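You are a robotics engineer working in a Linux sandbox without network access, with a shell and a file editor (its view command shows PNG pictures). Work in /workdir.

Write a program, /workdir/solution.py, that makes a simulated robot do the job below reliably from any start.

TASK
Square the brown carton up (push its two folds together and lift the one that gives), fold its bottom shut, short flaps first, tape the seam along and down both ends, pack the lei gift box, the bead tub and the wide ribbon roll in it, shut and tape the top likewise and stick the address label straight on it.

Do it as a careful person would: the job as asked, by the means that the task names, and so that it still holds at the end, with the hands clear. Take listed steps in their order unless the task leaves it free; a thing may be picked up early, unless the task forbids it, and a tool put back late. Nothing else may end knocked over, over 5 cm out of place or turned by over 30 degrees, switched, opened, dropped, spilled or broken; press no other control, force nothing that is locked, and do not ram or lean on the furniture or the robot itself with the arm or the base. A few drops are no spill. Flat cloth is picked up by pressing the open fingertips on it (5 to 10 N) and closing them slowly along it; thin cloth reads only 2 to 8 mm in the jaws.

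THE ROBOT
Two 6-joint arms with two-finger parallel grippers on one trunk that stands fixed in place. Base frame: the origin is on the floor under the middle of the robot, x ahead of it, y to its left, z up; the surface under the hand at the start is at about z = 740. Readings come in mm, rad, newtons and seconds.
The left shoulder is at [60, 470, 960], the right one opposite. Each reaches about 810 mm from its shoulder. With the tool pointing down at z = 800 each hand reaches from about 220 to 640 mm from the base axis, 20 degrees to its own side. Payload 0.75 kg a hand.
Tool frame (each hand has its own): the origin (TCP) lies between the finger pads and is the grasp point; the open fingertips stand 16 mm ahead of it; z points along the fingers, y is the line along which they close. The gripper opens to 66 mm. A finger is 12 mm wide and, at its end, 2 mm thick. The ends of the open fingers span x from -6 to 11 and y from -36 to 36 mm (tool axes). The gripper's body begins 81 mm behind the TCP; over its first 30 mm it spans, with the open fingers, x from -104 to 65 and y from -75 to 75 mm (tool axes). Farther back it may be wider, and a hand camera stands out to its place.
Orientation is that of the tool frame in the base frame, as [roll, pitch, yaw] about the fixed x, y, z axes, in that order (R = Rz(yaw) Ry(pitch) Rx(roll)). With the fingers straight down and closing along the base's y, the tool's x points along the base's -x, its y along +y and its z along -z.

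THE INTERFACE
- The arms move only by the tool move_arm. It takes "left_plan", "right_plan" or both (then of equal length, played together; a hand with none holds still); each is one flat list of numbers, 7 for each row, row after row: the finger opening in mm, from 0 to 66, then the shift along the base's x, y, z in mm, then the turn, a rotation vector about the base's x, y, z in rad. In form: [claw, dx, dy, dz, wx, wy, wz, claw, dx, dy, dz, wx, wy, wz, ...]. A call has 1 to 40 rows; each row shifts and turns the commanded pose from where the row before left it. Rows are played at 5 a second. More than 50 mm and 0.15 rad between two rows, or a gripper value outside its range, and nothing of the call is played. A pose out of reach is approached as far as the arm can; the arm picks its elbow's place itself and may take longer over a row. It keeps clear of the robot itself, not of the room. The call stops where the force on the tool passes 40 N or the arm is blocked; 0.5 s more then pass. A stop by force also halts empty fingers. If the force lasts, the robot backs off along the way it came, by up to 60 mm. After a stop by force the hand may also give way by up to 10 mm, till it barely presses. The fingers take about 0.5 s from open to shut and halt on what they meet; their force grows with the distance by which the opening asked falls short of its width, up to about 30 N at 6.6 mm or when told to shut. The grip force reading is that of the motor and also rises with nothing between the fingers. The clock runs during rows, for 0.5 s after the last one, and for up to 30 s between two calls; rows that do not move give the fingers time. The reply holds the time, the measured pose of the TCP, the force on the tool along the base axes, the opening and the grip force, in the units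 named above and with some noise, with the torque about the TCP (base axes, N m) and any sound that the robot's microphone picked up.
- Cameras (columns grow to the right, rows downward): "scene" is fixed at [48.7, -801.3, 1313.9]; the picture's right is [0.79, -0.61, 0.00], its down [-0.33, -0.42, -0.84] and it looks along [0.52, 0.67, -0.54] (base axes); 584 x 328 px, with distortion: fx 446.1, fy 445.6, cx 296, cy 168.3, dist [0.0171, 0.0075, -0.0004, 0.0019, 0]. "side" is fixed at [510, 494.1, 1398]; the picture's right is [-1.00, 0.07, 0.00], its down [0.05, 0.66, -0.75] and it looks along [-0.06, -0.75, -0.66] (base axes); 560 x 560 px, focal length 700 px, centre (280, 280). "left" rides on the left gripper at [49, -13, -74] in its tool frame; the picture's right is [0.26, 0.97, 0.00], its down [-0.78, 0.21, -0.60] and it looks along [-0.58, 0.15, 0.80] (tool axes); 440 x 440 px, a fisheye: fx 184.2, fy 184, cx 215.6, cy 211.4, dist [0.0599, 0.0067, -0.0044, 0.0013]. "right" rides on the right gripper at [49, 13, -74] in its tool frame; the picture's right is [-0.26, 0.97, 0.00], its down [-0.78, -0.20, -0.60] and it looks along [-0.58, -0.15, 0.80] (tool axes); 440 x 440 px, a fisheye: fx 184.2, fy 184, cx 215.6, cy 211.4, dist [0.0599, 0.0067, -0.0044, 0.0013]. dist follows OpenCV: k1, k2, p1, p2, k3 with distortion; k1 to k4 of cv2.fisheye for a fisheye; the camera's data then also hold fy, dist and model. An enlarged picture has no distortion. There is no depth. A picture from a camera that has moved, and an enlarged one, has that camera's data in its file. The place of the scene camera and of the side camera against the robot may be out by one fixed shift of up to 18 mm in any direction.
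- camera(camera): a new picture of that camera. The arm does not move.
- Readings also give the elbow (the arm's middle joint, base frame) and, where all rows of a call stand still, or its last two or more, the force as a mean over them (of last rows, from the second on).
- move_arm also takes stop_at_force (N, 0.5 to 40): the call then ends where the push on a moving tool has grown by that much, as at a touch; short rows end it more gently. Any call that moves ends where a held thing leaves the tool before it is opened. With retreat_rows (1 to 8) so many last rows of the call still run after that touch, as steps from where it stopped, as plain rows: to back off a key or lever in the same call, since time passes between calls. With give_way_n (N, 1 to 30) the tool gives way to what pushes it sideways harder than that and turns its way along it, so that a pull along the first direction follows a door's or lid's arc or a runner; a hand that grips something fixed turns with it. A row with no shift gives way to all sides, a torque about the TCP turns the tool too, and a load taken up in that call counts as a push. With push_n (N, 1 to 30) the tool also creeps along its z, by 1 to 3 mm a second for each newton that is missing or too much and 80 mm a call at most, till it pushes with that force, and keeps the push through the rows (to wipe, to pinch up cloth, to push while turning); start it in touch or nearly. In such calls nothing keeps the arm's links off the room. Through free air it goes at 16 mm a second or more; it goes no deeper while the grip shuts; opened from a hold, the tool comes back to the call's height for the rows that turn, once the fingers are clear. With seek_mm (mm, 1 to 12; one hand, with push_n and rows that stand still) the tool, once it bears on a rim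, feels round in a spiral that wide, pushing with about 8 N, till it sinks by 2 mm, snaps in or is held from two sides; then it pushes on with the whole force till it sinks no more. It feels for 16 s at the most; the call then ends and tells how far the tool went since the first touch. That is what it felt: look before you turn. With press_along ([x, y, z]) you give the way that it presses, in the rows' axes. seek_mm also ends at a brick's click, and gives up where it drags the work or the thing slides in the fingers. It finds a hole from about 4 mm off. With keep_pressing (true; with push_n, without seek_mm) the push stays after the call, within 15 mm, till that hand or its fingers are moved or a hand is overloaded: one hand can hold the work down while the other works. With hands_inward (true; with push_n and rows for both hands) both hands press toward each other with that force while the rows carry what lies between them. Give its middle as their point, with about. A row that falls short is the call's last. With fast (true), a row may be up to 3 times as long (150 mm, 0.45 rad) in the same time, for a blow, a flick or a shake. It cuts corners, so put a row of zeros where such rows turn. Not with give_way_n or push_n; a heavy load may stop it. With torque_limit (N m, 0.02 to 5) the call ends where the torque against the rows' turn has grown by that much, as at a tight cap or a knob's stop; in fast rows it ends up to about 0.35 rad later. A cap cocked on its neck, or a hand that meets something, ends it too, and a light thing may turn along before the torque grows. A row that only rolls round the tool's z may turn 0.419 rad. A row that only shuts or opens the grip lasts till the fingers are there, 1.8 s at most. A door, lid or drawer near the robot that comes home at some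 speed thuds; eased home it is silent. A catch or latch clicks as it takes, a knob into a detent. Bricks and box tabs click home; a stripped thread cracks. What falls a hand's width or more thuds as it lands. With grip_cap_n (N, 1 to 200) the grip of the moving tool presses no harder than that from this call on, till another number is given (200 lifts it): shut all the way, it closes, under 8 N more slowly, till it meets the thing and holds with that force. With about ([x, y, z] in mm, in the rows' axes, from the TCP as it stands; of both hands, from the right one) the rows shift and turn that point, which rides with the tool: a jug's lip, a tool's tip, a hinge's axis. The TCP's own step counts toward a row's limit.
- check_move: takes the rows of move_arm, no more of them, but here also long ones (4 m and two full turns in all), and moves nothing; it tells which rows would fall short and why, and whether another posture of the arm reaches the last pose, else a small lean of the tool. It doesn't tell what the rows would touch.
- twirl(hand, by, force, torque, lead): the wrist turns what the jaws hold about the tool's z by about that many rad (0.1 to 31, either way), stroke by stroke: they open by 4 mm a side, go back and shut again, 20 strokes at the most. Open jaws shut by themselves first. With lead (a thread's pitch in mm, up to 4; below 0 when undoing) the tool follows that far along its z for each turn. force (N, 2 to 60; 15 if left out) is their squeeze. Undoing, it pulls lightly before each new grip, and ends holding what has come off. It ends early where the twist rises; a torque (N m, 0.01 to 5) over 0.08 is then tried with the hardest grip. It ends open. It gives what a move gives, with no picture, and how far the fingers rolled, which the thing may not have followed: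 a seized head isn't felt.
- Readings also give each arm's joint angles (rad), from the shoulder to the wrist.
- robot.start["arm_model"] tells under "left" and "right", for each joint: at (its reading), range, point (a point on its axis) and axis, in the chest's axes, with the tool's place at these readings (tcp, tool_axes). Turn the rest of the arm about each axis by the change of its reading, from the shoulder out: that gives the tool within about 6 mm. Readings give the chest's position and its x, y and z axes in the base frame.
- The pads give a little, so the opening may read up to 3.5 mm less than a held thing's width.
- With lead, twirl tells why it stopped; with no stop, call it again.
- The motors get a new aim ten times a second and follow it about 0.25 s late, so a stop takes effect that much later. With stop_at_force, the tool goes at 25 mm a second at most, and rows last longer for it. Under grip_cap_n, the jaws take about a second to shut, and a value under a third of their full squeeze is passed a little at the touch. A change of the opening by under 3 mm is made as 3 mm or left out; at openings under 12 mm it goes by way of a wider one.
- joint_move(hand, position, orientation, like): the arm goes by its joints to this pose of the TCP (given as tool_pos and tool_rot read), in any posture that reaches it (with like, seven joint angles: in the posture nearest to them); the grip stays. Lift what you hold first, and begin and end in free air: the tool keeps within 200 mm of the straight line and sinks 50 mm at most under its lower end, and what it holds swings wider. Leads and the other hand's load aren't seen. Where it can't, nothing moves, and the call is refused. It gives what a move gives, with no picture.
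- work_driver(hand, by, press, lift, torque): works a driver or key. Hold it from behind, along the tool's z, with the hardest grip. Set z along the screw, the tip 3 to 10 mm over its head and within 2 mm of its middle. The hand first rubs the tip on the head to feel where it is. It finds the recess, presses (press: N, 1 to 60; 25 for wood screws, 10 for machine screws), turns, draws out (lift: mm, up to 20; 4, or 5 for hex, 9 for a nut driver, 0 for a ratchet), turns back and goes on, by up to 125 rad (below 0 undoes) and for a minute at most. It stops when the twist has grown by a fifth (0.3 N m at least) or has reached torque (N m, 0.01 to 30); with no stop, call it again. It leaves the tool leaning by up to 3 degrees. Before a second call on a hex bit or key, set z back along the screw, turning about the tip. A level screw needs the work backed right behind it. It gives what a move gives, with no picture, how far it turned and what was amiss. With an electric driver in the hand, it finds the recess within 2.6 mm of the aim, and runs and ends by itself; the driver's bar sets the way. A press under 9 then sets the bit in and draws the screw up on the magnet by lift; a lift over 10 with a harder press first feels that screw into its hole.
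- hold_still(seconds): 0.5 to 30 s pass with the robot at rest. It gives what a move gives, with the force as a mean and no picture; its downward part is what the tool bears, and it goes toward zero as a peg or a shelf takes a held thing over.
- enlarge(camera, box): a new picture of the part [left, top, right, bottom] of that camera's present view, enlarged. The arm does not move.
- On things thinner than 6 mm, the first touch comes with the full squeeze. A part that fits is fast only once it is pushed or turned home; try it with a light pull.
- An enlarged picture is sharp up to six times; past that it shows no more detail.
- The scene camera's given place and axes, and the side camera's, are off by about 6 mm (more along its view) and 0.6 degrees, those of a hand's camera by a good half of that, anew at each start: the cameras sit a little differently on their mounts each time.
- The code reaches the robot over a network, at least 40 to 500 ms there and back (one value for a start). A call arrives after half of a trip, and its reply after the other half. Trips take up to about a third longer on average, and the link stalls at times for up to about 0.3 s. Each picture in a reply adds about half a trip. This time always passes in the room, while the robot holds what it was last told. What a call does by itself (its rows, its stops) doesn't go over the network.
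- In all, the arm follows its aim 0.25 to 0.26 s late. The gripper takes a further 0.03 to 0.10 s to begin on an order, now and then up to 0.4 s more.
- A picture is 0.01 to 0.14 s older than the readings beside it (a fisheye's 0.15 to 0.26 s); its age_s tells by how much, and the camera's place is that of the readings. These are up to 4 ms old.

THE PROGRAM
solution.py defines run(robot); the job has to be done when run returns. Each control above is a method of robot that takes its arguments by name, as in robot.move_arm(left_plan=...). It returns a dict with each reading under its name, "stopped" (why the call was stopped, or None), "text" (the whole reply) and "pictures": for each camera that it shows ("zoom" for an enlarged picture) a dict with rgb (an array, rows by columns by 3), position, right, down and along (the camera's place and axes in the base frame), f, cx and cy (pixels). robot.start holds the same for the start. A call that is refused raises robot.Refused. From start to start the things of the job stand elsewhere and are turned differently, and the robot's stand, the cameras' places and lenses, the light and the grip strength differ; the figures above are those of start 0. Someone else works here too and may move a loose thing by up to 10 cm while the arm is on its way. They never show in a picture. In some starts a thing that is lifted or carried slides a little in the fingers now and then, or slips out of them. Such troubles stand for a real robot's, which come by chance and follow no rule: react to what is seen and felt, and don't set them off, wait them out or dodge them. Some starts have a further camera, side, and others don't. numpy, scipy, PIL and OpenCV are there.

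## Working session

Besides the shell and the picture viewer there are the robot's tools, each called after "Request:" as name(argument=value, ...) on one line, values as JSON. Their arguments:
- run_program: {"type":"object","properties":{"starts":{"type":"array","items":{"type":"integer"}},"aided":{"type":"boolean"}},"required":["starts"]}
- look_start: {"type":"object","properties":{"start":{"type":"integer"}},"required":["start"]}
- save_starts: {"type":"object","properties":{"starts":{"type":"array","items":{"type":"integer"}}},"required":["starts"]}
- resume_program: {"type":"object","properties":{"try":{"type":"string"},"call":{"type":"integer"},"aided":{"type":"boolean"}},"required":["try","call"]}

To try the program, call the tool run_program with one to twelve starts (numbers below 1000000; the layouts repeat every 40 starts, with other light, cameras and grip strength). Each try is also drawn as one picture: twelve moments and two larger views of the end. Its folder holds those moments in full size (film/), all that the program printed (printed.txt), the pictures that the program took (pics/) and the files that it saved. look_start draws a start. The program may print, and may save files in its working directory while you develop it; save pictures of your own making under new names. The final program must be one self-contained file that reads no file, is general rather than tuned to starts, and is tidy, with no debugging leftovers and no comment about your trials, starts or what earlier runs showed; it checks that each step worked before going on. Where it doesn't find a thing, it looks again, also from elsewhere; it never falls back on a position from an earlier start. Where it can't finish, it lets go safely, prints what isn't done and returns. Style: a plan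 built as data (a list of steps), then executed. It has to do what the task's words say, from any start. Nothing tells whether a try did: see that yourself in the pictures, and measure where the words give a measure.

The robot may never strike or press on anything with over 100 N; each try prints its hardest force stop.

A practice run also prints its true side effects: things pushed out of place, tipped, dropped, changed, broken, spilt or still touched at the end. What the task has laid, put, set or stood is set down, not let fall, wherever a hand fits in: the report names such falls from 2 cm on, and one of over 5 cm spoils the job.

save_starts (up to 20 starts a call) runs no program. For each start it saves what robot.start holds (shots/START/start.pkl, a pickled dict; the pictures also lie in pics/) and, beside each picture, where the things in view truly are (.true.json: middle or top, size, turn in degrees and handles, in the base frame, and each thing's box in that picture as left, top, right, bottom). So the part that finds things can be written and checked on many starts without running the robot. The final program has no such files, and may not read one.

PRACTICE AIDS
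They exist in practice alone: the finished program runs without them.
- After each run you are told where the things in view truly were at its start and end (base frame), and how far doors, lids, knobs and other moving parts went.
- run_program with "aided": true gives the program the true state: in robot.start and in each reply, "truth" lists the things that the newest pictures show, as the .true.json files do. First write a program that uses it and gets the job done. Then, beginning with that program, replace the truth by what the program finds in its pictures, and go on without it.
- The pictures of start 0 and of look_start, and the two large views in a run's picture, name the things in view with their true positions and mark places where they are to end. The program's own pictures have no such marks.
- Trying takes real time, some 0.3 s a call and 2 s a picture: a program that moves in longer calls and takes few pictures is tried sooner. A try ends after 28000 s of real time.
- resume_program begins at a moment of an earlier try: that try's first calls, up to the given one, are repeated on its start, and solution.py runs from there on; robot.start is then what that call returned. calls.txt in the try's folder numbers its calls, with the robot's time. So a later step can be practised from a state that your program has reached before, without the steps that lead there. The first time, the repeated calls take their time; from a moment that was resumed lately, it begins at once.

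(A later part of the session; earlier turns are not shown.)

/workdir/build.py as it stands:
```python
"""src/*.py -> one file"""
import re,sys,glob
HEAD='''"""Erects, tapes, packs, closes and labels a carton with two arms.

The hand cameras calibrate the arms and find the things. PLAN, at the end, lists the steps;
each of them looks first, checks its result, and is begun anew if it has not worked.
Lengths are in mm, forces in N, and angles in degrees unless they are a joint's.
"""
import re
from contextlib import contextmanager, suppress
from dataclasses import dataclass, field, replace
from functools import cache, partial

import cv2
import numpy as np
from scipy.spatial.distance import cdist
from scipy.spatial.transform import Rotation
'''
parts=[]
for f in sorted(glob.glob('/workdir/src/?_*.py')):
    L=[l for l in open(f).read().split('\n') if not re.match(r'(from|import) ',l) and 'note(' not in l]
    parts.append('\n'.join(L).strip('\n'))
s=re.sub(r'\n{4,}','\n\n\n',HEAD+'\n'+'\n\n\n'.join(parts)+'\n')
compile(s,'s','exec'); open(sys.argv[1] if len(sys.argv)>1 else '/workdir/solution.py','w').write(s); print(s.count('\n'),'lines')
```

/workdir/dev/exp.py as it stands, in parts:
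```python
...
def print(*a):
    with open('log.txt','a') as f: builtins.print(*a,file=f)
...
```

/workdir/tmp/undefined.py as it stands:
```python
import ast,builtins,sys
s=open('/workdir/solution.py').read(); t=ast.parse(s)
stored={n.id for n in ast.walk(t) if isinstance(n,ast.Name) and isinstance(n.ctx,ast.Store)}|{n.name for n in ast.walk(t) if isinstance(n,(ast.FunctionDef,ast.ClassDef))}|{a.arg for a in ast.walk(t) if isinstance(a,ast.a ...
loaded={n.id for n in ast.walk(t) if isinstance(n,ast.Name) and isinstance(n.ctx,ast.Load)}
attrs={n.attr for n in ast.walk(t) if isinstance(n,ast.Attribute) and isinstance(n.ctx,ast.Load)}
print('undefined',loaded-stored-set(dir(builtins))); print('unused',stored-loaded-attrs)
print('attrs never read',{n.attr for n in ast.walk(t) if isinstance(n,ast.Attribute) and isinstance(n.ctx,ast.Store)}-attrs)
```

Request:
run_program(starts=[103,108,130,99,92,38,31,6], aided=true)

```text
start 103: the program ran to its end; ended at 377 s after 175 calls; force stops 0; side effects: none; picture: runs/129_start103/film.png
truly, at the start (base frame, mm): brown carton middle [385.0, -146.0, 742.0], turned -84.0 degrees; lei gift box middle [386.0, 122.0, 763.0], turned -91.0 degrees; brown carton inside top [341.0, -150.0, 818.0], turned -84.0 degrees; bead tub middle [313.0, 167.0, 767.0], turned -93.0 degrees; wide ribbon roll middle [309.0, 85.0, 764.0], turned -103.0 degrees; address label middle [514.0, 70.0, 815.0], turned -77.0 degrees; order tray middle [346.0, 124.0, 746.0], turned -93.0 degrees; brown carton back bottom flap middle [312.0, -304.0, 751.0], turned to 0.0 degrees (shut 90.0, open 0.0); brown carton back wall middle [401.0, -295.0, 751.0], turned to 178.0 degrees (shut 90.0, open 0.0); label feeder middle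 [540.0, 76.0, 777.0], turned -77.0 degrees; brown carton front bottom flap middle [297.0, -155.0, 742.0], turned to 0.0 degrees (shut 90.0, open 0.0); brown carton left bottom flap middle [297.0, -119.0, 748.0], turned to 0.0 degrees (shut 90.0, open 0.0); brown carton left wall middle [382.0, -111.0, 748.0], turned to 2.0 degrees (shut 90.0, open 0.0); brown carton right bottom flap middle [320.0, -338.0, 744.0], turned to -0.0 degrees (shut 90.0, open 0.0); brown carton right wall middle [404.0, -330.0, 744.0], turned to 2.0 degrees (shut 90.0, open 0.0); brown carton back top flap middle [489.0, -286.0, 751.0], turned to 0.0 degrees (shut 90.0, open 0.0)
truly, at the end (base frame, mm): brown carton middle [466.0, -158.0, 742.0], turned -102.0 degrees; lei gift box middle [386.0, 122.0, 763.0], turned -91.0 degrees; brown carton inside top [423.0, -149.0, 819.0], turned -102.0 degrees; bead tub middle [313.0, 167.0, 767.0], turned -93.0 degrees; wide ribbon roll middle [309.0, 85.0, 764.0], turned -103.0 degrees; address label middle [514.0, 70.0, 815.0], turned -77.0 degrees; brown carton back bottom flap middle [375.0, -162.0, 895.0], turned to -1.3 degrees (shut 90.0, open 0.0); brown carton back wall middle [462.0, -180.0, 894.0], turned to 98.9 degrees (shut 90.0, open 0.0); brown carton left bottom flap middle [403.0, -43.0, 818.0], turned to 1.0 degrees (shut 90.0, open 0.0); brown carton right bottom flap middle [359.0, -257.0, 818.0], turned to 6.4 degrees (shut 90.0, open 0.0); brown carton right wall middle [441.0, -278.0, 818.0], turned to 81.1 degrees (shut 90.0, open 0.0); brown carton left wall middle [487.0, -59.0, 818.0], turned to 81.1 degrees (shut 90.0, open 0.0); brown carton back top flap middle [549.0, -198.0, 894.0], turned to 0.2 degrees (shut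 90.0, open 0.0); brown carton right top flap middle [525.0, -296.0, 817.0], turned to -0.0 degrees (shut 90.0, open 0.0); brown carton left top flap middle [570.0, -77.0, 818.0], turned to 0.0 degrees (shut 90.0, open 0.0); brown carton front bottom flap middle [379.0, -140.0, 742.0], turned to -0.0 degrees (shut 90.0, open 0.0)
truly, parts that move: brown carton back bottom flap turns from 90 (shut) to 0 (open) degrees: 0 at the start, -8.6 to 0 on the way, -1.3 at the end; brown carton back wall turns from 90 (shut) to 0 (open) degrees: 178 at the start, 52.5 to 178 on the way, 98.9 at the end; brown carton front bottom flap turns from 90 (shut) to 0 (open) degrees: 0 at the start, -4.5 to 0 on the way, -0 at the end; brown carton left bottom flap turns from 90 (shut) to 0 (open) degrees: 0 at the start, 0 to 8.1 on the way, 1 at the end; brown carton left wall turns from 90 (shut) to 0 (open) degrees: 2 at the start, 2 to 127.5 on the way, 81.1 at the end; brown carton right bottom flap turns from 90 (shut) to 0 (open) degrees: -0 at the start, -0 to 17.3 on the way, 6.4 at the end; brown carton right wall turns from 90 (shut) to 0 (open) degrees: 2 at the start, 2 to 127.5 on the way, 81.1 at the end; brown carton back top flap turns from 90 (shut) to 0 (open) degrees: 0 at the start, 0 to 0.2 on the way, 0.2 at the end

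start 108: the program ran to its end; ended at 405 s after 175 calls; force stops 0; side effects: none; picture: runs/129_start108/film.png
truly, at the start (base frame, mm): lei gift box middle [360.0, 144.0, 763.0], turned 10.0 degrees; brown carton inside top [366.0, -124.0, 818.0], turned -89.0 degrees; bead tub middle [328.0, 64.0, 767.0], turned 7.0 degrees; wide ribbon roll middle [409.0, 75.0, 764.0], turned -2.0 degrees; address label middle [547.0, 128.0, 815.0], turned -59.0 degrees; brown carton left bottom flap middle [325.0, -90.0, 748.0], turned to 0.0 degrees (shut 90.0, open 0.0); brown carton front bottom flap middle [322.0, -125.0, 742.0], turned to 0.0 degrees (shut 90.0, open 0.0); brown carton left wall middle [410.0, -88.0, 748.0], turned to 2.0 degrees (shut 90.0, open 0.0); brown carton back bottom flap middle [324.0, -275.0, 751.0], turned to 0.0 degrees (shut 90.0, open 0.0); brown carton back wall middle [413.0, -273.0, 751.0], turned to 178.0 degrees (shut 90.0, open 0.0); order tray middle [365.0, 104.0, 746.0], turned 8.0 degrees; brown carton left top flap middle [495.0, -87.0, 748.0], turned to 0.0 degrees (shut 90.0, open 0.0); brown carton right bottom flap middle [329.0, -310.0, 744.0], turned to -0.0 degrees (shut 90.0, open 0.0); brown carton front top flap middle [499.0, -122.0, 742.0], turned to 0.0 degrees (shut 90.0, open 0.0); brown carton right wall middle [414.0, -309.0, 744.0], turned to 2.0 degrees (shut 90.0, open 0.0); brown carton back top flap middle [502.0, -272.0, 751.0], turned to 0.0 degrees (shut 90.0, open 0.0)
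truly, at the end (base frame, mm): brown carton middle [476.0, -134.0, 742.0], turned -106.0 degrees; lei gift box middle [360.0, 144.0, 763.0], turned 10.0 degrees; brown carton inside top [433.0, -122.0, 819.0], turned -106.0 degrees; bead tub middle [328.0, 64.0, 767.0], turned 7.0 degrees; wide ribbon roll middle [409.0, 75.0, 764.0], turned -2.0 degrees; address label middle [547.0, 128.0, 815.0], turned -59.0 degrees; brown carton back bottom flap middle [384.0, -134.0, 894.0], turned to -1.3 degrees (shut 90.0, open 0.0); brown carton back wall middle [469.0, -158.0, 893.0], turned to 99.7 degrees (shut 90.0, open 0.0); brown carton right bottom flap middle [362.0, -225.0, 818.0], turned to 8.1 degrees (shut 90.0, open 0.0); brown carton left bottom flap middle [422.0, -16.0, 818.0], turned to 1.0 degrees (shut 90.0, open 0.0); brown carton right wall middle [442.0, -254.0, 817.0], turned to 80.3 degrees (shut 90.0, open 0.0); brown carton back top flap middle [555.0, -183.0, 893.0], turned to 0.5 degrees (shut 90.0, open 0.0); brown carton left wall middle [503.0, -39.0, 818.0], turned to 80.3 degrees (shut 90.0, open 0.0); brown carton right top flap middle [524.0, -277.0, 817.0], turned to -0.1 degrees (shut 90.0, open 0.0); brown carton left top flap middle [585.0, -62.0, 818.0], turned to 0.0 degrees (shut 90.0, open 0.0); brown carton front bottom flap middle [391.0, -110.0, 742.0], turned to -0.0 degrees (shut 90.0, open 0.0)
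truly, parts that move: brown carton left bottom flap turns from 90 (shut) to 0 (open) degrees: 0 at the start, -0.7 to 7.9 on the way, 1 at the end; brown carton front bottom flap turns from 90 (shut) to 0 (open) degrees: 0 at the start, -6 to 0 on the way, -0 at the end; brown carton left wall turns from 90 (shut) to 0 (open) degrees: 2 at the start, 2 to 127.4 on the way, 80.3 at the end; brown carton back bottom flap turns from 90 (shut) to 0 (open) degrees: 0 at the start, -11.7 to 0 on the way, -1.3 at the end; brown carton back wall turns from 90 (shut) to 0 (open) degrees: 178 at the start, 52.6 to 178 on the way, 99.7 at the end; brown carton left top flap turns from 90 (shut) to 0 (open) degrees: 0 at the start, 0 to 0 on the way, 0 at the end; brown carton right bottom flap turns from 90 (shut) to 0 (open) degrees: -0 at the start, -0 to 19.5 on the way, 8.1 at the end; brown carton front top flap turns from 90 (shut) to 0 (open) degrees: 0 at the start, 0 to 1.8 on the way, 1.3 at the end

start 130: the program ran to its end; ended at 954 s after 314 calls; force stops 1, the hardest at 40 N; side effects: none; picture: runs/129_start130/film.png
truly, at the start (base frame, mm): brown carton middle [349.0, -134.0, 742.0], turned -63.0 degrees; lei gift box middle [300.0, 196.0, 763.0], turned 84.0 degrees; brown carton inside top [310.0, -154.0, 818.0], turned -63.0 degrees; bead tub middle [368.0, 143.0, 767.0], turned 82.0 degrees; wide ribbon roll middle [380.0, 224.0, 764.0], turned 72.0 degrees; address label middle [524.0, 61.0, 815.0], turned -104.0 degrees; order tray middle [340.0, 190.0, 746.0], turned 82.0 degrees; brown carton left bottom flap middle [258.0, -142.0, 748.0], turned to 0.0 degrees (shut 90.0, open 0.0); brown carton left wall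 middle [333.0, -103.0, 748.0], turned to 2.0 degrees (shut 90.0, open 0.0); brown carton front bottom flap middle [270.0, -175.0, 742.0], turned to 0.0 degrees (shut 90.0, open 0.0); brown carton back bottom flap middle [340.0, -308.0, 751.0], turned to 0.0 degrees (shut 90.0, open 0.0); brown carton left top flap middle [408.0, -63.0, 748.0], turned to 0.0 degrees (shut 90.0, open 0.0); brown carton back wall middle [418.0, -267.0, 751.0], turned to 178.0 degrees (shut 90.0, open 0.0); label feeder middle [550.0, 54.0, 777.0], turned -104.0 degrees; brown carton front top flap middle [428.0, -93.0, 742.0], turned to 0.0 degrees (shut 90.0, open 0.0); brown carton right bottom flap middle [359.0, -337.0, 744.0], turned to -0.0 degrees (shut 90.0, open 0.0)
truly, at the end (base frame, mm): brown carton middle [436.0, -265.0, 742.0], turned -112.0 degrees; lei gift box middle [300.0, 196.0, 763.0], turned 84.0 degrees; brown carton inside top [395.0, -248.0, 819.0], turned -112.0 degrees; bead tub middle [368.0, 143.0, 767.0], turned 82.0 degrees; wide ribbon roll middle [380.0, 224.0, 764.0], turned 72.0 degrees; address label middle [524.0, 61.0, 815.0], turned -104.0 degrees; brown carton back bottom flap middle [350.0, -240.0, 895.0], turned to 0.4 degrees (shut 90.0, open 0.0); brown carton left bottom flap middle [398.0, -133.0, 819.0], turned to -0.6 degrees (shut 90.0, open 0.0); brown carton back wall middle [433.0, -273.0, 895.0], turned to 93.7 degrees (shut 90.0, open 0.0); brown carton right bottom flap middle [314.0, -340.0, 818.0], turned to 1.5 degrees (shut 90.0, open 0.0); brown carton left wall middle [476.0, -165.0, 819.0], turned to 86.3 degrees (shut 90.0, open 0.0); brown carton right wall middle [392.0, -373.0, 818.0], turned to 86.3 degrees (shut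 90.0, open 0.0); brown carton back top flap middle [515.0, -307.0, 895.0], turned to 0.1 degrees (shut 90.0, open 0.0); brown carton right top flap middle [471.0, -404.0, 818.0], turned to 0.3 degrees (shut 90.0, open 0.0); brown carton left top flap middle [555.0, -198.0, 819.0], turned to 1.5 degrees (shut 90.0, open 0.0); brown carton front bottom flap middle [354.0, -231.0, 742.0], turned to -0.0 degrees (shut 90.0, open 0.0)
truly, parts that move: brown carton left bottom flap turns from 90 (shut) to 0 (open) degrees: 0 at the start, -1.2 to 8.6 on the way, -0.6 at the end; brown carton left wall turns from 90 (shut) to 0 (open) degrees: 2 at the start, 2 to 131.2 on the way, 86.3 at the end; brown carton front bottom flap turns from 90 (shut) to 0 (open) degrees: 0 at the start, -1.7 to 0.1 on the way, -0 at the end; brown carton back bottom flap turns from 90 (shut) to 0 (open) degrees: 0 at the start, -2.2 to 1.6 on the way, 0.4 at the end; brown carton left top flap turns from 90 (shut) to 0 (open) degrees: 0 at the start, 0 to 1.5 on the way, 1.5 at the end; brown carton back wall turns from 90 (shut) to 0 (open) degrees: 178 at the start, 48.8 to 178 on the way, 93.7 at the end; brown carton front top flap turns from 90 (shut) to 0 (open) degrees: 0 at the start, 0 to 0.8 on the way, 0.4 at the end; brown carton right bottom flap turns from 90 (shut) to 0 (open) degrees: -0 at the start, -0.7 to 9.5 on the way, 1.5 at the end

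start 99: the program ran to its end; ended at 415 s after 174 calls; force stops 0; side effects: none; picture: runs/129_start99/film.png
truly, at the start (base frame, mm): brown carton middle [438.0, -157.0, 742.0], turned -106.0 degrees; lei gift box middle [405.0, 110.0, 763.0], turned -103.0 degrees; brown carton inside top [395.0, -145.0, 818.0], turned -106.0 degrees; bead tub middle [343.0, 169.0, 767.0], turned -105.0 degrees; wide ribbon roll middle [322.0, 90.0, 764.0], turned -115.0 degrees; address label middle [546.0, 106.0, 815.0], turned -53.0 degrees; brown carton front bottom flap middle [353.0, -132.0, 742.0], turned to 0.0 degrees (shut 90.0, open 0.0); brown carton left bottom flap middle [366.0, -100.0, 748.0], turned to 0.0 degrees (shut 90.0, open 0.0); brown carton back bottom flap middle [311.0, -276.0, 751.0], turned to 0.0 degrees (shut 90.0, open 0.0); brown carton left wall middle [448.0, -123.0, 748.0], turned to 2.0 degrees (shut 90.0, open 0.0); brown carton back wall middle [396.0, -301.0, 751.0], turned to 178.0 degrees (shut 90.0, open 0.0); brown carton right bottom flap middle [305.0, -311.0, 744.0], turned to -0.0 degrees (shut 90.0, open 0.0); brown carton right wall middle [387.0, -335.0, 744.0], turned to 2.0 degrees (shut 90.0, open 0.0); order tray middle [366.0, 120.0, 746.0], turned -105.0 degrees; brown carton front top flap middle [524.0, -182.0, 742.0], turned to 0.0 degrees (shut 90.0, open 0.0); brown carton left top flap middle [530.0, -147.0, 748.0], turned to 0.0 degrees (shut 90.0, open 0.0)
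truly, at the end (base frame, mm): brown carton middle [475.0, -141.0, 742.0], turned -108.0 degrees; lei gift box middle [405.0, 110.0, 763.0], turned -103.0 degrees; brown carton inside top [432.0, -127.0, 819.0], turned -108.0 degrees; bead tub middle [343.0, 169.0, 767.0], turned -105.0 degrees; wide ribbon roll middle [322.0, 90.0, 764.0], turned -115.0 degrees; address label middle [546.0, 106.0, 815.0], turned -53.0 degrees; brown carton back bottom flap middle [385.0, -129.0, 895.0], turned to -1.3 degrees (shut 90.0, open 0.0); brown carton back wall middle [470.0, -156.0, 895.0], turned to 96.5 degrees (shut 90.0, open 0.0); brown carton right bottom flap middle [359.0, -225.0, 818.0], turned to 6.1 degrees (shut 90.0, open 0.0); brown carton left bottom flap middle [425.0, -17.0, 818.0], turned to 0.7 degrees (shut 90.0, open 0.0); brown carton right wall middle [438.0, -255.0, 818.0], turned to 83.5 degrees (shut 90.0, open 0.0); brown carton left wall middle [506.0, -42.0, 818.0], turned to 83.5 degrees (shut 90.0, open 0.0); brown carton back top flap middle [554.0, -184.0, 894.0], turned to 0.5 degrees (shut 90.0, open 0.0); brown carton right top flap middle [519.0, -281.0, 818.0], turned to -0.1 degrees (shut 90.0, open 0.0); brown carton left top flap middle [587.0, -68.0, 818.0], turned to 0.0 degrees (shut 90.0, open 0.0); brown carton front bottom flap middle [390.0, -113.0, 742.0], turned to -0.0 degrees (shut 90.0, open 0.0)
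truly, parts that move: brown carton front bottom flap turns from 90 (shut) to 0 (open) degrees: 0 at the start, -4.2 to 0 on the way, -0 at the end; brown carton left bottom flap turns from 90 (shut) to 0 (open) degrees: 0 at the start, 0 to 8 on the way, 0.7 at the end; brown carton back bottom flap turns from 90 (shut) to 0 (open) degrees: 0 at the start, -10.6 to 0 on the way, -1.3 at the end; brown carton left wall turns from 90 (shut) to 0 (open) degrees: 2 at the start, 2 to 129.6 on the way, 83.5 at the end; brown carton back wall turns from 90 (shut) to 0 (open) degrees: 178 at the start, 50.4 to 178 on the way, 96.5 at the end; brown carton right bottom flap turns from 90 (shut) to 0 (open) degrees: -0 at the start, -0 to 17.8 on the way, 6.1 at the end; brown carton right wall turns from 90 (shut) to 0 (open) degrees: 2 at the start, 2 to 129.6 on the way, 83.5 at the end; brown carton front top flap turns from 90 (shut) to 0 (open) degrees: 0 at the start, 0 to 1.8 on the way, 1.3 at the end

start 92: the program ran to its end; ended at 432 s after 174 calls; force stops 0; side effects: none; picture: runs/129_start92/film.png
truly, at the start (base frame, mm): lei gift box middle [412.0, 113.0, 763.0], turned 87.0 degrees; brown carton inside top [411.0, -174.0, 818.0], turned -99.0 degrees; bead tub middle [483.0, 64.0, 767.0], turned 85.0 degrees; wide ribbon roll middle [491.0, 146.0, 764.0], turned 75.0 degrees; address label middle [634.0, 90.0, 815.0], turned -86.0 degrees; brown carton back wall middle [430.0, -329.0, 751.0], turned to 178.0 degrees (shut 90.0, open 0.0); brown carton back bottom flap middle [342.0, -314.0, 751.0], turned to 0.0 degrees (shut 90.0, open 0.0); brown carton back top flap middle [518.0, -344.0, 751.0], turned to 0.0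 degrees (shut 90.0, open 0.0); order tray middle [452.0, 109.0, 746.0], turned 85.0 degrees; brown carton front bottom flap middle [367.0, -167.0, 742.0], turned to 0.0 degrees (shut 90.0, open 0.0); brown carton left wall middle [460.0, -146.0, 748.0], turned to 2.0 degrees (shut 90.0, open 0.0); brown carton left bottom flap middle [377.0, -133.0, 748.0], turned to 0.0 degrees (shut 90.0, open 0.0); brown carton front top flap middle [542.0, -196.0, 742.0], turned to 0.0 degrees (shut 90.0, open 0.0); brown carton left top flap middle [544.0, -160.0, 748.0], turned to 0.0 degrees (shut 90.0, open 0.0); red tape gun middle [511.0, -553.0, 769.0], turned -22.0 degrees; label feeder middle [660.0, 92.0, 777.0], turned -86.0 degrees
truly, at the end (base frame, mm): brown carton middle [498.0, -130.0, 742.0], turned -104.0 degrees; lei gift box middle [412.0, 113.0, 763.0], turned 87.0 degrees; bead tub middle [483.0, 64.0, 767.0], turned 85.0 degrees; wide ribbon roll middle [491.0, 146.0, 764.0], turned 75.0 degrees; address label middle [634.0, 90.0, 815.0], turned -86.0 degrees; brown carton back bottom flap middle [407.0, -129.0, 895.0], turned to -1.3 degrees (shut 90.0, open 0.0); brown carton back wall middle [493.0, -150.0, 894.0], turned to 97.7 degrees (shut 90.0, open 0.0); brown carton right bottom flap middle [388.0, -224.0, 818.0], turned to 7.5 degrees (shut 90.0, open 0.0); brown carton left bottom flap middle [439.0, -12.0, 818.0], turned to 0.8 degrees (shut 90.0, open 0.0); brown carton right wall middle [469.0, -249.0, 818.0], turned to 82.3 degrees (shut 90.0, open 0.0); brown carton left wall middle [522.0, -31.0, 818.0], turned to 82.3 degrees (shut 90.0, open 0.0); brown carton back top flap middle [580.0, -171.0, 894.0], turned to 0.0 degrees (shut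 90.0, open 0.0); brown carton right top flap middle [552.0, -269.0, 818.0], turned to -0.0 degrees (shut 90.0, open 0.0); brown carton left top flap middle [605.0, -51.0, 818.0], turned to 0.0 degrees (shut 90.0, open 0.0); brown carton front bottom flap middle [412.0, -109.0, 742.0], turned to -0.0 degrees (shut 90.0, open 0.0); order tray middle [452.0, 109.0, 746.0], turned 85.0 degrees
truly, parts that move: brown carton back wall turns from 90 (shut) to 0 (open) degrees: 178 at the start, 51.7 to 178 on the way, 97.7 at the end; brown carton back bottom flap turns from 90 (shut) to 0 (open) degrees: 0 at the start, -11.4 to 0 on the way, -1.3 at the end; brown carton back top flap turns from 90 (shut) to 0 (open) degrees: 0 at the start, 0 to 0 on the way, 0 at the end; brown carton front bottom flap turns from 90 (shut) to 0 (open) degrees: 0 at the start, -6.1 to 0 on the way, -0 at the end; brown carton left wall turns from 90 (shut) to 0 (open) degrees: 2 at the start, 2 to 128.3 on the way, 82.3 at the end; brown carton left bottom flap turns from 90 (shut) to 0 (open) degrees: 0 at the start, 0 to 7.8 on the way, 0.8 at the end; brown carton front top flap turns from 90 (shut) to 0 (open) degrees: 0 at the start, 0 to 2.3 on the way, 1.4 at the end; brown carton left top flap turns from 90 (shut) to 0 (open) degrees: 0 at the start, 0 to 0 on the way, 0 at the end

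start 38: the program ran to its end; ended at 407 s after 175 calls; force stops 0; side effects: none; picture: runs/129_start38/film.png
truly, at the start (base frame, mm): brown carton middle [445.0, -133.0, 742.0], turned -71.0 degrees; lei gift box middle [411.0, 204.0, 763.0], turned -93.0 degrees; brown carton inside top [403.0, -147.0, 818.0], turned -71.0 degrees; bead tub middle [340.0, 252.0, 767.0], turned -95.0 degrees; wide ribbon roll middle [333.0, 171.0, 764.0], turned -105.0 degrees; address label middle [546.0, 133.0, 815.0], turned -70.0 degrees; order tray middle [371.0, 207.0, 746.0], turned -95.0 degrees; brown carton left bottom flap middle [353.0, -127.0, 748.0], turned to 0.0 degrees (shut 90.0, open 0.0); brown carton front bottom flap middle [361.0, -162.0, 742.0], turned to 0.0 degrees (shut 90.0, open 0.0); brown carton left wall middle [434.0, -99.0, 748.0], turned to 2.0 degrees (shut 90.0, open 0.0); label feeder middle [571.0, 142.0, 777.0], turned -70.0 degrees; brown carton back bottom flap middle [410.0, -303.0, 751.0], turned to 0.0 degrees (shut 90.0, open 0.0); brown carton back wall middle [494.0, -274.0, 751.0], turned to 178.0 degrees (shut 90.0, open 0.0); brown carton left top flap middle [514.0, -72.0, 748.0], turned to 0.0 degrees (shut 90.0, open 0.0); brown carton front top flap middle [529.0, -104.0, 742.0], turned to 0.0 degrees (shut 90.0, open 0.0); brown carton right bottom flap middle [425.0, -335.0, 744.0], turned to -0.0 degrees (shut 90.0, open 0.0)
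truly, at the end (base frame, mm): brown carton middle [484.0, -94.0, 742.0], turned -103.0 degrees; lei gift box middle [411.0, 204.0, 763.0], turned -93.0 degrees; brown carton inside top [440.0, -84.0, 819.0], turned -103.0 degrees; bead tub middle [340.0, 252.0, 767.0], turned -95.0 degrees; wide ribbon roll middle [333.0, 171.0, 764.0], turned -105.0 degrees; address label middle [546.0, 133.0, 815.0], turned -70.0 degrees; brown carton back bottom flap middle [393.0, -94.0, 895.0], turned to -1.3 degrees (shut 90.0, open 0.0); brown carton back wall middle [479.0, -114.0, 894.0], turned to 97.6 degrees (shut 90.0, open 0.0); brown carton right bottom flap middle [375.0, -190.0, 818.0], turned to 7.1 degrees (shut 90.0, open 0.0); brown carton left bottom flap middle [423.0, 23.0, 818.0], turned to 1.2 degrees (shut 90.0, open 0.0); brown carton right wall middle [457.0, -213.0, 818.0], turned to 82.4 degrees (shut 90.0, open 0.0); brown carton left wall middle [506.0, 5.0, 818.0], turned to 82.4 degrees (shut 90.0, open 0.0); brown carton back top flap middle [566.0, -133.0, 894.0], turned to 0.3 degrees (shut 90.0, open 0.0); brown carton right top flap middle [540.0, -232.0, 818.0], turned to -0.0 degrees (shut 90.0, open 0.0); brown carton left top flap middle [589.0, -13.0, 818.0], turned to 0.0 degrees (shut 90.0, open 0.0); brown carton front bottom flap middle [397.0, -75.0, 742.0], turned to -0.0 degrees (shut 90.0, open 0.0)
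truly, parts that move: brown carton left bottom flap turns from 90 (shut) to 0 (open) degrees: 0 at the start, 0 to 7.5 on the way, 1.2 at the end; brown carton front bottom flap turns from 90 (shut) to 0 (open) degrees: 0 at the start, -5.5 to 0 on the way, -0 at the end; brown carton left wall turns from 90 (shut) to 0 (open) degrees: 2 at the start, 2 to 128.9 on the way, 82.4 at the end; brown carton back bottom flap turns from 90 (shut) to 0 (open) degrees: 0 at the start, -11.2 to 0 on the way, -1.3 at the end; brown carton back wall turns from 90 (shut) to 0 (open) degrees: 178 at the start, 51.1 to 178 on the way, 97.6 at the end; brown carton left top flap turns from 90 (shut) to 0 (open) degrees: 0 at the start, 0 to 0 on the way, 0 at the end; brown carton front top flap turns from 90 (shut) to 0 (open) degrees: 0 at the start, 0 to 2.4 on the way, 1.3 at the end; brown carton right bottom flap turns from 90 (shut) to 0 (open) degrees: -0 at the start, -0 to 19.4 on the way, 7.1 at the end

start 31: the program ran to its end; ended at 345 s after 161 calls; force stops 0; side effects: none; picture: runs/129_start31/film.png
truly, at the start (base frame, mm): lei gift box middle [313.0, 196.0, 763.0], turned 79.0 degrees; brown carton inside top [454.0, -120.0, 818.0], turned -107.0 degrees; bead tub middle [376.0, 138.0, 767.0], turned 77.0 degrees; wide ribbon roll middle [395.0, 218.0, 764.0], turned 67.0 degrees; address label middle [555.0, 121.0, 815.0], turned -71.0 degrees; order tray middle [352.0, 187.0, 746.0], turned 77.0 degrees; brown carton front bottom flap middle [412.0, -107.0, 742.0], turned to 0.0 degrees (shut 90.0, open 0.0); brown carton left bottom flap middle [426.0, -74.0, 748.0], turned to 0.0 degrees (shut 90.0, open 0.0); brown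 carton back bottom flap middle [367.0, -250.0, 751.0], turned to 0.0 degrees (shut 90.0, open 0.0); brown carton left wall middle [507.0, -100.0, 748.0], turned to 2.0 degrees (shut 90.0, open 0.0); brown carton back wall middle [452.0, -276.0, 751.0], turned to 178.0 degrees (shut 90.0, open 0.0); label feeder middle [580.0, 129.0, 777.0], turned -71.0 degrees; brown carton left top flap middle [588.0, -125.0, 748.0], turned to 0.0 degrees (shut 90.0, open 0.0); brown carton front top flap middle [581.0, -160.0, 742.0], turned to 0.0 degrees (shut 90.0, open 0.0); brown carton back top flap middle [536.0, -303.0, 751.0], turned to 0.0 degrees (shut 90.0, open 0.0); carton leaflet middle [730.0, -243.0, 873.0], turned -98.0 degrees
truly, at the end (base frame, mm): brown carton middle [508.0, -133.0, 742.0], turned -107.0 degrees; lei gift box middle [313.0, 196.0, 763.0], turned 79.0 degrees; brown carton inside top [465.0, -120.0, 819.0], turned -107.0 degrees; bead tub middle [376.0, 138.0, 767.0], turned 77.0 degrees; wide ribbon roll middle [395.0, 218.0, 764.0], turned 67.0 degrees; address label middle [555.0, 121.0, 815.0], turned -71.0 degrees; brown carton back bottom flap middle [418.0, -124.0, 895.0], turned to -1.3 degrees (shut 90.0, open 0.0); brown carton back wall middle [503.0, -149.0, 894.0], turned to 96.7 degrees (shut 90.0, open 0.0); brown carton right bottom flap middle [393.0, -219.0, 818.0], turned to 7.1 degrees (shut 90.0, open 0.0); brown carton left bottom flap middle [456.0, -10.0, 818.0], turned to 1.1 degrees (shut 90.0, open 0.0); brown carton right wall middle [473.0, -248.0, 818.0], turned to 83.3 degrees (shut 90.0, open 0.0); brown carton back top flap middle [588.0, -175.0, 894.0], turned to 0.3 degrees (shut 90.0, open 0.0); brown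 carton left wall middle [537.0, -34.0, 818.0], turned to 83.3 degrees (shut 90.0, open 0.0); brown carton right top flap middle [554.0, -273.0, 818.0], turned to -0.0 degrees (shut 90.0, open 0.0); brown carton left top flap middle [619.0, -59.0, 818.0], turned to 0.1 degrees (shut 90.0, open 0.0); brown carton front bottom flap middle [423.0, -107.0, 742.0], turned to -0.0 degrees (shut 90.0, open 0.0)
truly, parts that move: brown carton front bottom flap turns from 90 (shut) to 0 (open) degrees: 0 at the start, -6.2 to 0 on the way, -0 at the end; brown carton left bottom flap turns from 90 (shut) to 0 (open) degrees: 0 at the start, -0.8 to 7.8 on the way, 1.1 at the end; brown carton back bottom flap turns from 90 (shut) to 0 (open) degrees: 0 at the start, -11.6 to 0 on the way, -1.3 at the end; brown carton left wall turns from 90 (shut) to 0 (open) degrees: 2 at the start, 2 to 129.6 on the way, 83.3 at the end; brown carton back wall turns from 90 (shut) to 0 (open) degrees: 178 at the start, 50.4 to 178 on the way, 96.7 at the end; brown carton left top flap turns from 90 (shut) to 0 (open) degrees: 0 at the start, 0 to 0.1 on the way, 0.1 at the end; brown carton front top flap turns from 90 (shut) to 0 (open) degrees: 0 at the start, 0 to 2.5 on the way, 0.6 at the end; brown carton back top flap turns from 90 (shut) to 0 (open) degrees: 0 at the start, 0 to 0.3 on the way, 0.3 at the end

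start 6: the program ran to its end; ended at 419 s after 175 calls; force stops 0; side effects: none; picture: runs/129_start6/film.png
truly, at the start (base frame, mm): brown carton middle [473.0, -192.0, 742.0], turned -89.0 degrees; lei gift box middle [387.0, 115.0, 763.0], turned 5.0 degrees; brown carton inside top [428.0, -192.0, 818.0], turned -89.0 degrees; bead tub middle [348.0, 38.0, 767.0], turned 3.0 degrees; wide ribbon roll middle [430.0, 42.0, 764.0], turned -7.0 degrees; address label middle [549.0, 78.0, 815.0], turned -95.0 degrees; brown carton back bottom flap middle [386.0, -343.0, 751.0], turned to 0.0 degrees (shut 90.0, open 0.0); brown carton front bottom flap middle [384.0, -193.0, 742.0], turned to 0.0 degrees (shut 90.0, open 0.0); brown carton right bottom flap middle [390.0, -378.0, 744.0], turned to -0.0 degrees (shut 90.0, open 0.0); brown carton left bottom flap middle [388.0, -158.0, 748.0], turned to 0.0 degrees (shut 90.0, open 0.0); brown carton back wall middle [475.0, -342.0, 751.0], turned to 178.0 degrees (shut 90.0, open 0.0); brown carton right wall middle [475.0, -377.0, 744.0], turned to 2.0 degrees (shut 90.0, open 0.0); brown carton left wall middle [473.0, -157.0, 748.0], turned to 2.0 degrees (shut 90.0, open 0.0); order tray middle [389.0, 75.0, 746.0], turned 3.0 degrees; brown carton back top flap middle [564.0, -341.0, 751.0], turned to 0.0 degrees (shut 90.0, open 0.0); brown carton front top flap middle [562.0, -191.0, 742.0], turned to 0.0 degrees (shut 90.0, open 0.0)
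truly, at the end (base frame, mm): brown carton middle [494.0, -169.0, 742.0], turned -109.0 degrees; lei gift box middle [387.0, 115.0, 763.0], turned 5.0 degrees; brown carton inside top [452.0, -155.0, 819.0], turned -109.0 degrees; bead tub middle [348.0, 38.0, 767.0], turned 3.0 degrees; wide ribbon roll middle [430.0, 42.0, 764.0], turned -7.0 degrees; address label middle [549.0, 78.0, 815.0], turned -95.0 degrees; brown carton back bottom flap middle [405.0, -157.0, 895.0], turned to -1.3 degrees (shut 90.0, open 0.0); brown carton back wall middle [489.0, -186.0, 894.0], turned to 96.8 degrees (shut 90.0, open 0.0); brown carton right bottom flap middle [376.0, -253.0, 818.0], turned to 5.0 degrees (shut 90.0, open 0.0); brown carton left bottom flap middle [447.0, -45.0, 818.0], turned to 1.0 degrees (shut 90.0, open 0.0); brown carton right wall middle [455.0, -283.0, 818.0], turned to 83.2 degrees (shut 90.0, open 0.0); brown carton left wall middle [528.0, -72.0, 818.0], turned to 83.2 degrees (shut 90.0, open 0.0); brown carton back top flap middle [573.0, -215.0, 894.0], turned to 0.5 degrees (shut 90.0, open 0.0); brown carton right top flap middle [536.0, -311.0, 818.0], turned to -0.1 degrees (shut 90.0, open 0.0); brown carton left top flap middle [608.0, -99.0, 818.0], turned to 0.0 degrees (shut 90.0, open 0.0); brown carton front bottom flap middle [410.0, -140.0, 742.0], turned to -0.0 degrees (shut 90.0, open 0.0)
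truly, parts that move: brown carton back bottom flap turns from 90 (shut) to 0 (open) degrees: 0 at the start, -8 to 0 on the way, -1.3 at the end; brown carton front bottom flap turns from 90 (shut) to 0 (open) degrees: 0 at the start, -3.2 to 0 on the way, -0 at the end; brown carton right bottom flap turns from 90 (shut) to 0 (open) degrees: -0 at the start, -0 to 16 on the way, 5 at the end; brown carton left bottom flap turns from 90 (shut) to 0 (open) degrees: 0 at the start, 0 to 7.6 on the way, 1 at the end; brown carton back wall turns from 90 (shut) to 0 (open) degrees: 178 at the start, 50.9 to 178 on the way, 96.8 at the end; brown carton right wall turns from 90 (shut) to 0 (open) degrees: 2 at the start, 2 to 129.1 on the way, 83.2 at the end; brown carton left wall turns from 90 (shut) to 0 (open) degrees: 2 at the start, 2 to 129.1 on the way, 83.2 at the end; brown carton back top flap turns from 90 (shut) to 0 (open) degrees: 0 at the start, 0 to 0.5 on the way, 0.5 at the end
```

```bash
cd /workdir && cp tmp/sol_128.py solution.py; for d in runs/129_start*; do echo "$d: $(grep -E 'under|TROUBLE|END|CRASH|GAVE|inside \(' $d/log.txt | sed -E 's/^[0-9]+ +//; s/under //' | cut -c1-70 | tr '\n' ';')"; done
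```

```text
runs/129_start103: 170 -3.0 7.8;163 -3.0 11.5;163 -1.8 -3.3;156 -1.8 -0.4;149 -1.8 -1.0;142 -1.8 -2.1;inside (110,10,7);END t376 04:21;
runs/129_start108: 170 -3.1 13.9;170 -1.9 4.7;163 -1.9 4.5;156 -1.9 -1.5;149 -1.9 0.9;142 -1.9 -1.0;inside (109,11,6);END t405 04:21;
runs/129_start130: TROUBLE a move ended early: stopped in row 9 (right hand): the force o;TROUBLE the carton does not slide ['square:474', 'bring:341'] ;170 1.1 -0.3;163 1.1 8.8;163 2.3 -4.1;156 2.3 -5.5;149 2.3 -4.5;142 2.3 -4.0;inside (64,10,9);END t952 04:33;
runs/129_start31: 170 -0.7 7.2;163 -0.7 8.3;163 0.5 -3.5;156 0.5 -2.7;149 0.5 -4.4;142 0.5 -1.6;inside (109,10,8);END t344 04:20;
runs/129_start38: 170 -1.9 16.8;170 -0.7 3.6;163 -0.7 8.8;163 0.5 -4.0;156 0.5 -4.2;149 0.5 -3.1;142 0.5 1.7;inside (110,10,7);END t406 04:21;
runs/129_start6: 170 -0.7 8.2;170 0.5 3.3;163 0.5 -3.0;156 0.5 -4.4;149 0.5 2.0;142 0.5 -2.6;inside (111,13,10);END t418 04:22;
runs/129_start92: 170 -0.5 4.1;163 -0.5 8.7;163 0.7 -3.3;156 0.7 -3.4;149 0.7 -1.1;142 0.7 -0.6;inside (111,11,8);END t431 04:22;
runs/129_start99: 170 2.9 0.8;163 2.9 1.8;156 2.9 9.0;156 4.1 -4.4;149 4.1 -4.7;142 4.1 -3.1;inside (110,11,12);END t414 04:22;
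```

```bash
cd /workdir; sed -n '/== 2/,/pin /p' runs/129_start130/log.txt | sed -E 's/ B\(.*//; s/\(the readings.*measured one//' | cut -c1-210 | head -24; sed -n '/    def slide_plan/,/    def bring/p' src/f_job.py
```

```text
110 == 2 square the carton up t269 04:18
114   plac (383,-202,-63) a2 (0,0,0,0) q0.99 err(0,-2,0,0) a(2)
114    spot bring (383,-202,-63,0) s0.0 0s
114    spot bring (405,-220,-110,1) s11.1 28s
114    tight drag_plan left (60,130,60,36) 1 (25,14,-1,11)
121   chec (381,-202,-63) a2 (0,0,0,0) q0.99 err(-2,-1,0,0) a(2)
128   plac (416,-225,-91) a2 (0,0,0,0) q0.99 err(0,-3,0,0) a(2)
128    spot bring (400,-330,-110,1) s14.6 77s
128    tight drag_plan left (28,35,60,36) 1 (25,12,-1,-1)
134   chec (416,-223,-91) a2 (0,0,0,0) q0.99 err(0,-1,0,0) a(2)
141   plac (403,-330,-107) a2 (0,0,0,0) q0.99 err(0,-2,0,0) a(2)
141    spot bring (400,-320,-110,1) s13.2 47s
141    tight drag_plan left (28,35,45,36) 1 (29,10,1,25)
146   chec (403,-330,-107) a2 (0,0,0,0) q0.99 err(-1,-2,0,0) a(2)
148 STOP stopped in row 9 (right hand): the force on the tool passed its limit at 40 N (the readings are from after the
148 TROUBLE a move ended early: stopped in row 9 (right hand): the force on the tool passed its limit at 40 N  ['square:474', 'bring:339', 'drag:287', 'move:216', 'play:225', 'after_stop:247'] 
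158   plac (391,-328,-110) a2 (0,0,0,0) q0.99 err(-1,-3,0,-1) a(2)
158    spot bring (380,-300,-110,1) s0.0 0s
161   chec (390,-326,-110) a2 (0,0,0,0) q0.99 err(-2,-1,0,-1) a(2)
168   plac (386,-303,-110) a2 (0,0,0,0) q0.99 err(-1,-2,0,-1) a(2)
168    spot bring (386,-303,-110,0) s0.0 0s
168    spot bring (400,-340,-110,1) s14.3 56s
168    tight drag_plan left (28,35,45,36) 1 (20,6,-2,25)
174   chec (386,-303,-110) a2 (0,0,0,0) q0.99 err(-1,-2,0,-1) a(2)
    def slide_plan(self, goal):
        def path(reach, *hold):
            first, *_, last = aims = [pinching(carton, i, *hold, reach) for carton in stages]
            return [backed(first, 65)] + aims + [backed(last, 65)]

        stages = self.stages_to(goal)
        if goal.pose.R[2, 2] < 0.5:
            i, options = 1, grid((44, 50, 56), (-40, -20, 0), range(40, 61, 5), (0, 180))
        elif goal.upper[0] > 25:
            i, options = 2, grid((48, 56), (-85, -92), range(-95, -14, 10), (0, 180))
        else:
            i, options = 0, grid(32, 0, range(0, 26, 5), (0, 180))
        reach, _, tilt, _ = options
        return self.room.choose("right", path, options, (reach + np.maximum(abs(tilt - tilt.mean()), 20)) / 20, [])

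    def slide(self, goal):
        """Pinch a flap of the squared carton and draw it over the table."""
        over, *way, away = self.slide_plan(goal)
        self.park("left")
        self.approach(right=over)
        self.arms.move(right=way[0], speed=70)
        self.pinch("right", 15)
        self.arms.move(right=[moved(aim, 3 * UP, 0) for aim in way], speed=60, turn=25)
        self.arms.settle("right", within=3)
        self.arms.move(right=[moved(way[-1], 0, 0)] + way[-1:] * 3 + [away])
        self.room.carton = goal

    def bring(self, spots, then, best=None, leeway=(300, 300, 80)):
```

```bash
cd /workdir && python3 build.py && cmp solution.py tmp/sol_129.py && rm -rf tmp/src_129 && cp -r src tmp/src_129 && python3 tmp/undefined.py && python3 -c "import solution; print(len(solution.PLAN))" && grep -n "def slip_under" -A13 solution.py
```

```text
2343 lines
undefined {'trouble'}
unused {'__call__', 'run', '__getitem__', '_', '__matmul__', '__init__'}
attrs never read set()
22
1653:    def slip_under(self, lift, level):
1654-        """Slide the right hand's lower finger under the fold, and ease it up where it would stick to the table."""
1655-        self.arms.move(right=lift(0, 172, level + 9, 0 * UP), speed=60)
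1656-        reach, free = 170, self.arms["right"].force[2]
1657-        for _ in range(11):
1658-            self.arms.move(right=lift(0, reach, level, (-1.5, 0, -1)), speed=15)
1659-            if self.arms["right"].force[2] - free > 8:
1660-                level += 1.2
1661-            elif (reach := reach - 7) < 142:
1662-                break
1663-        return level
1664-
1665-    def prise(self):
1666-        """Pin the carton's lower layer, and lift its right fold till the creases give."""
```

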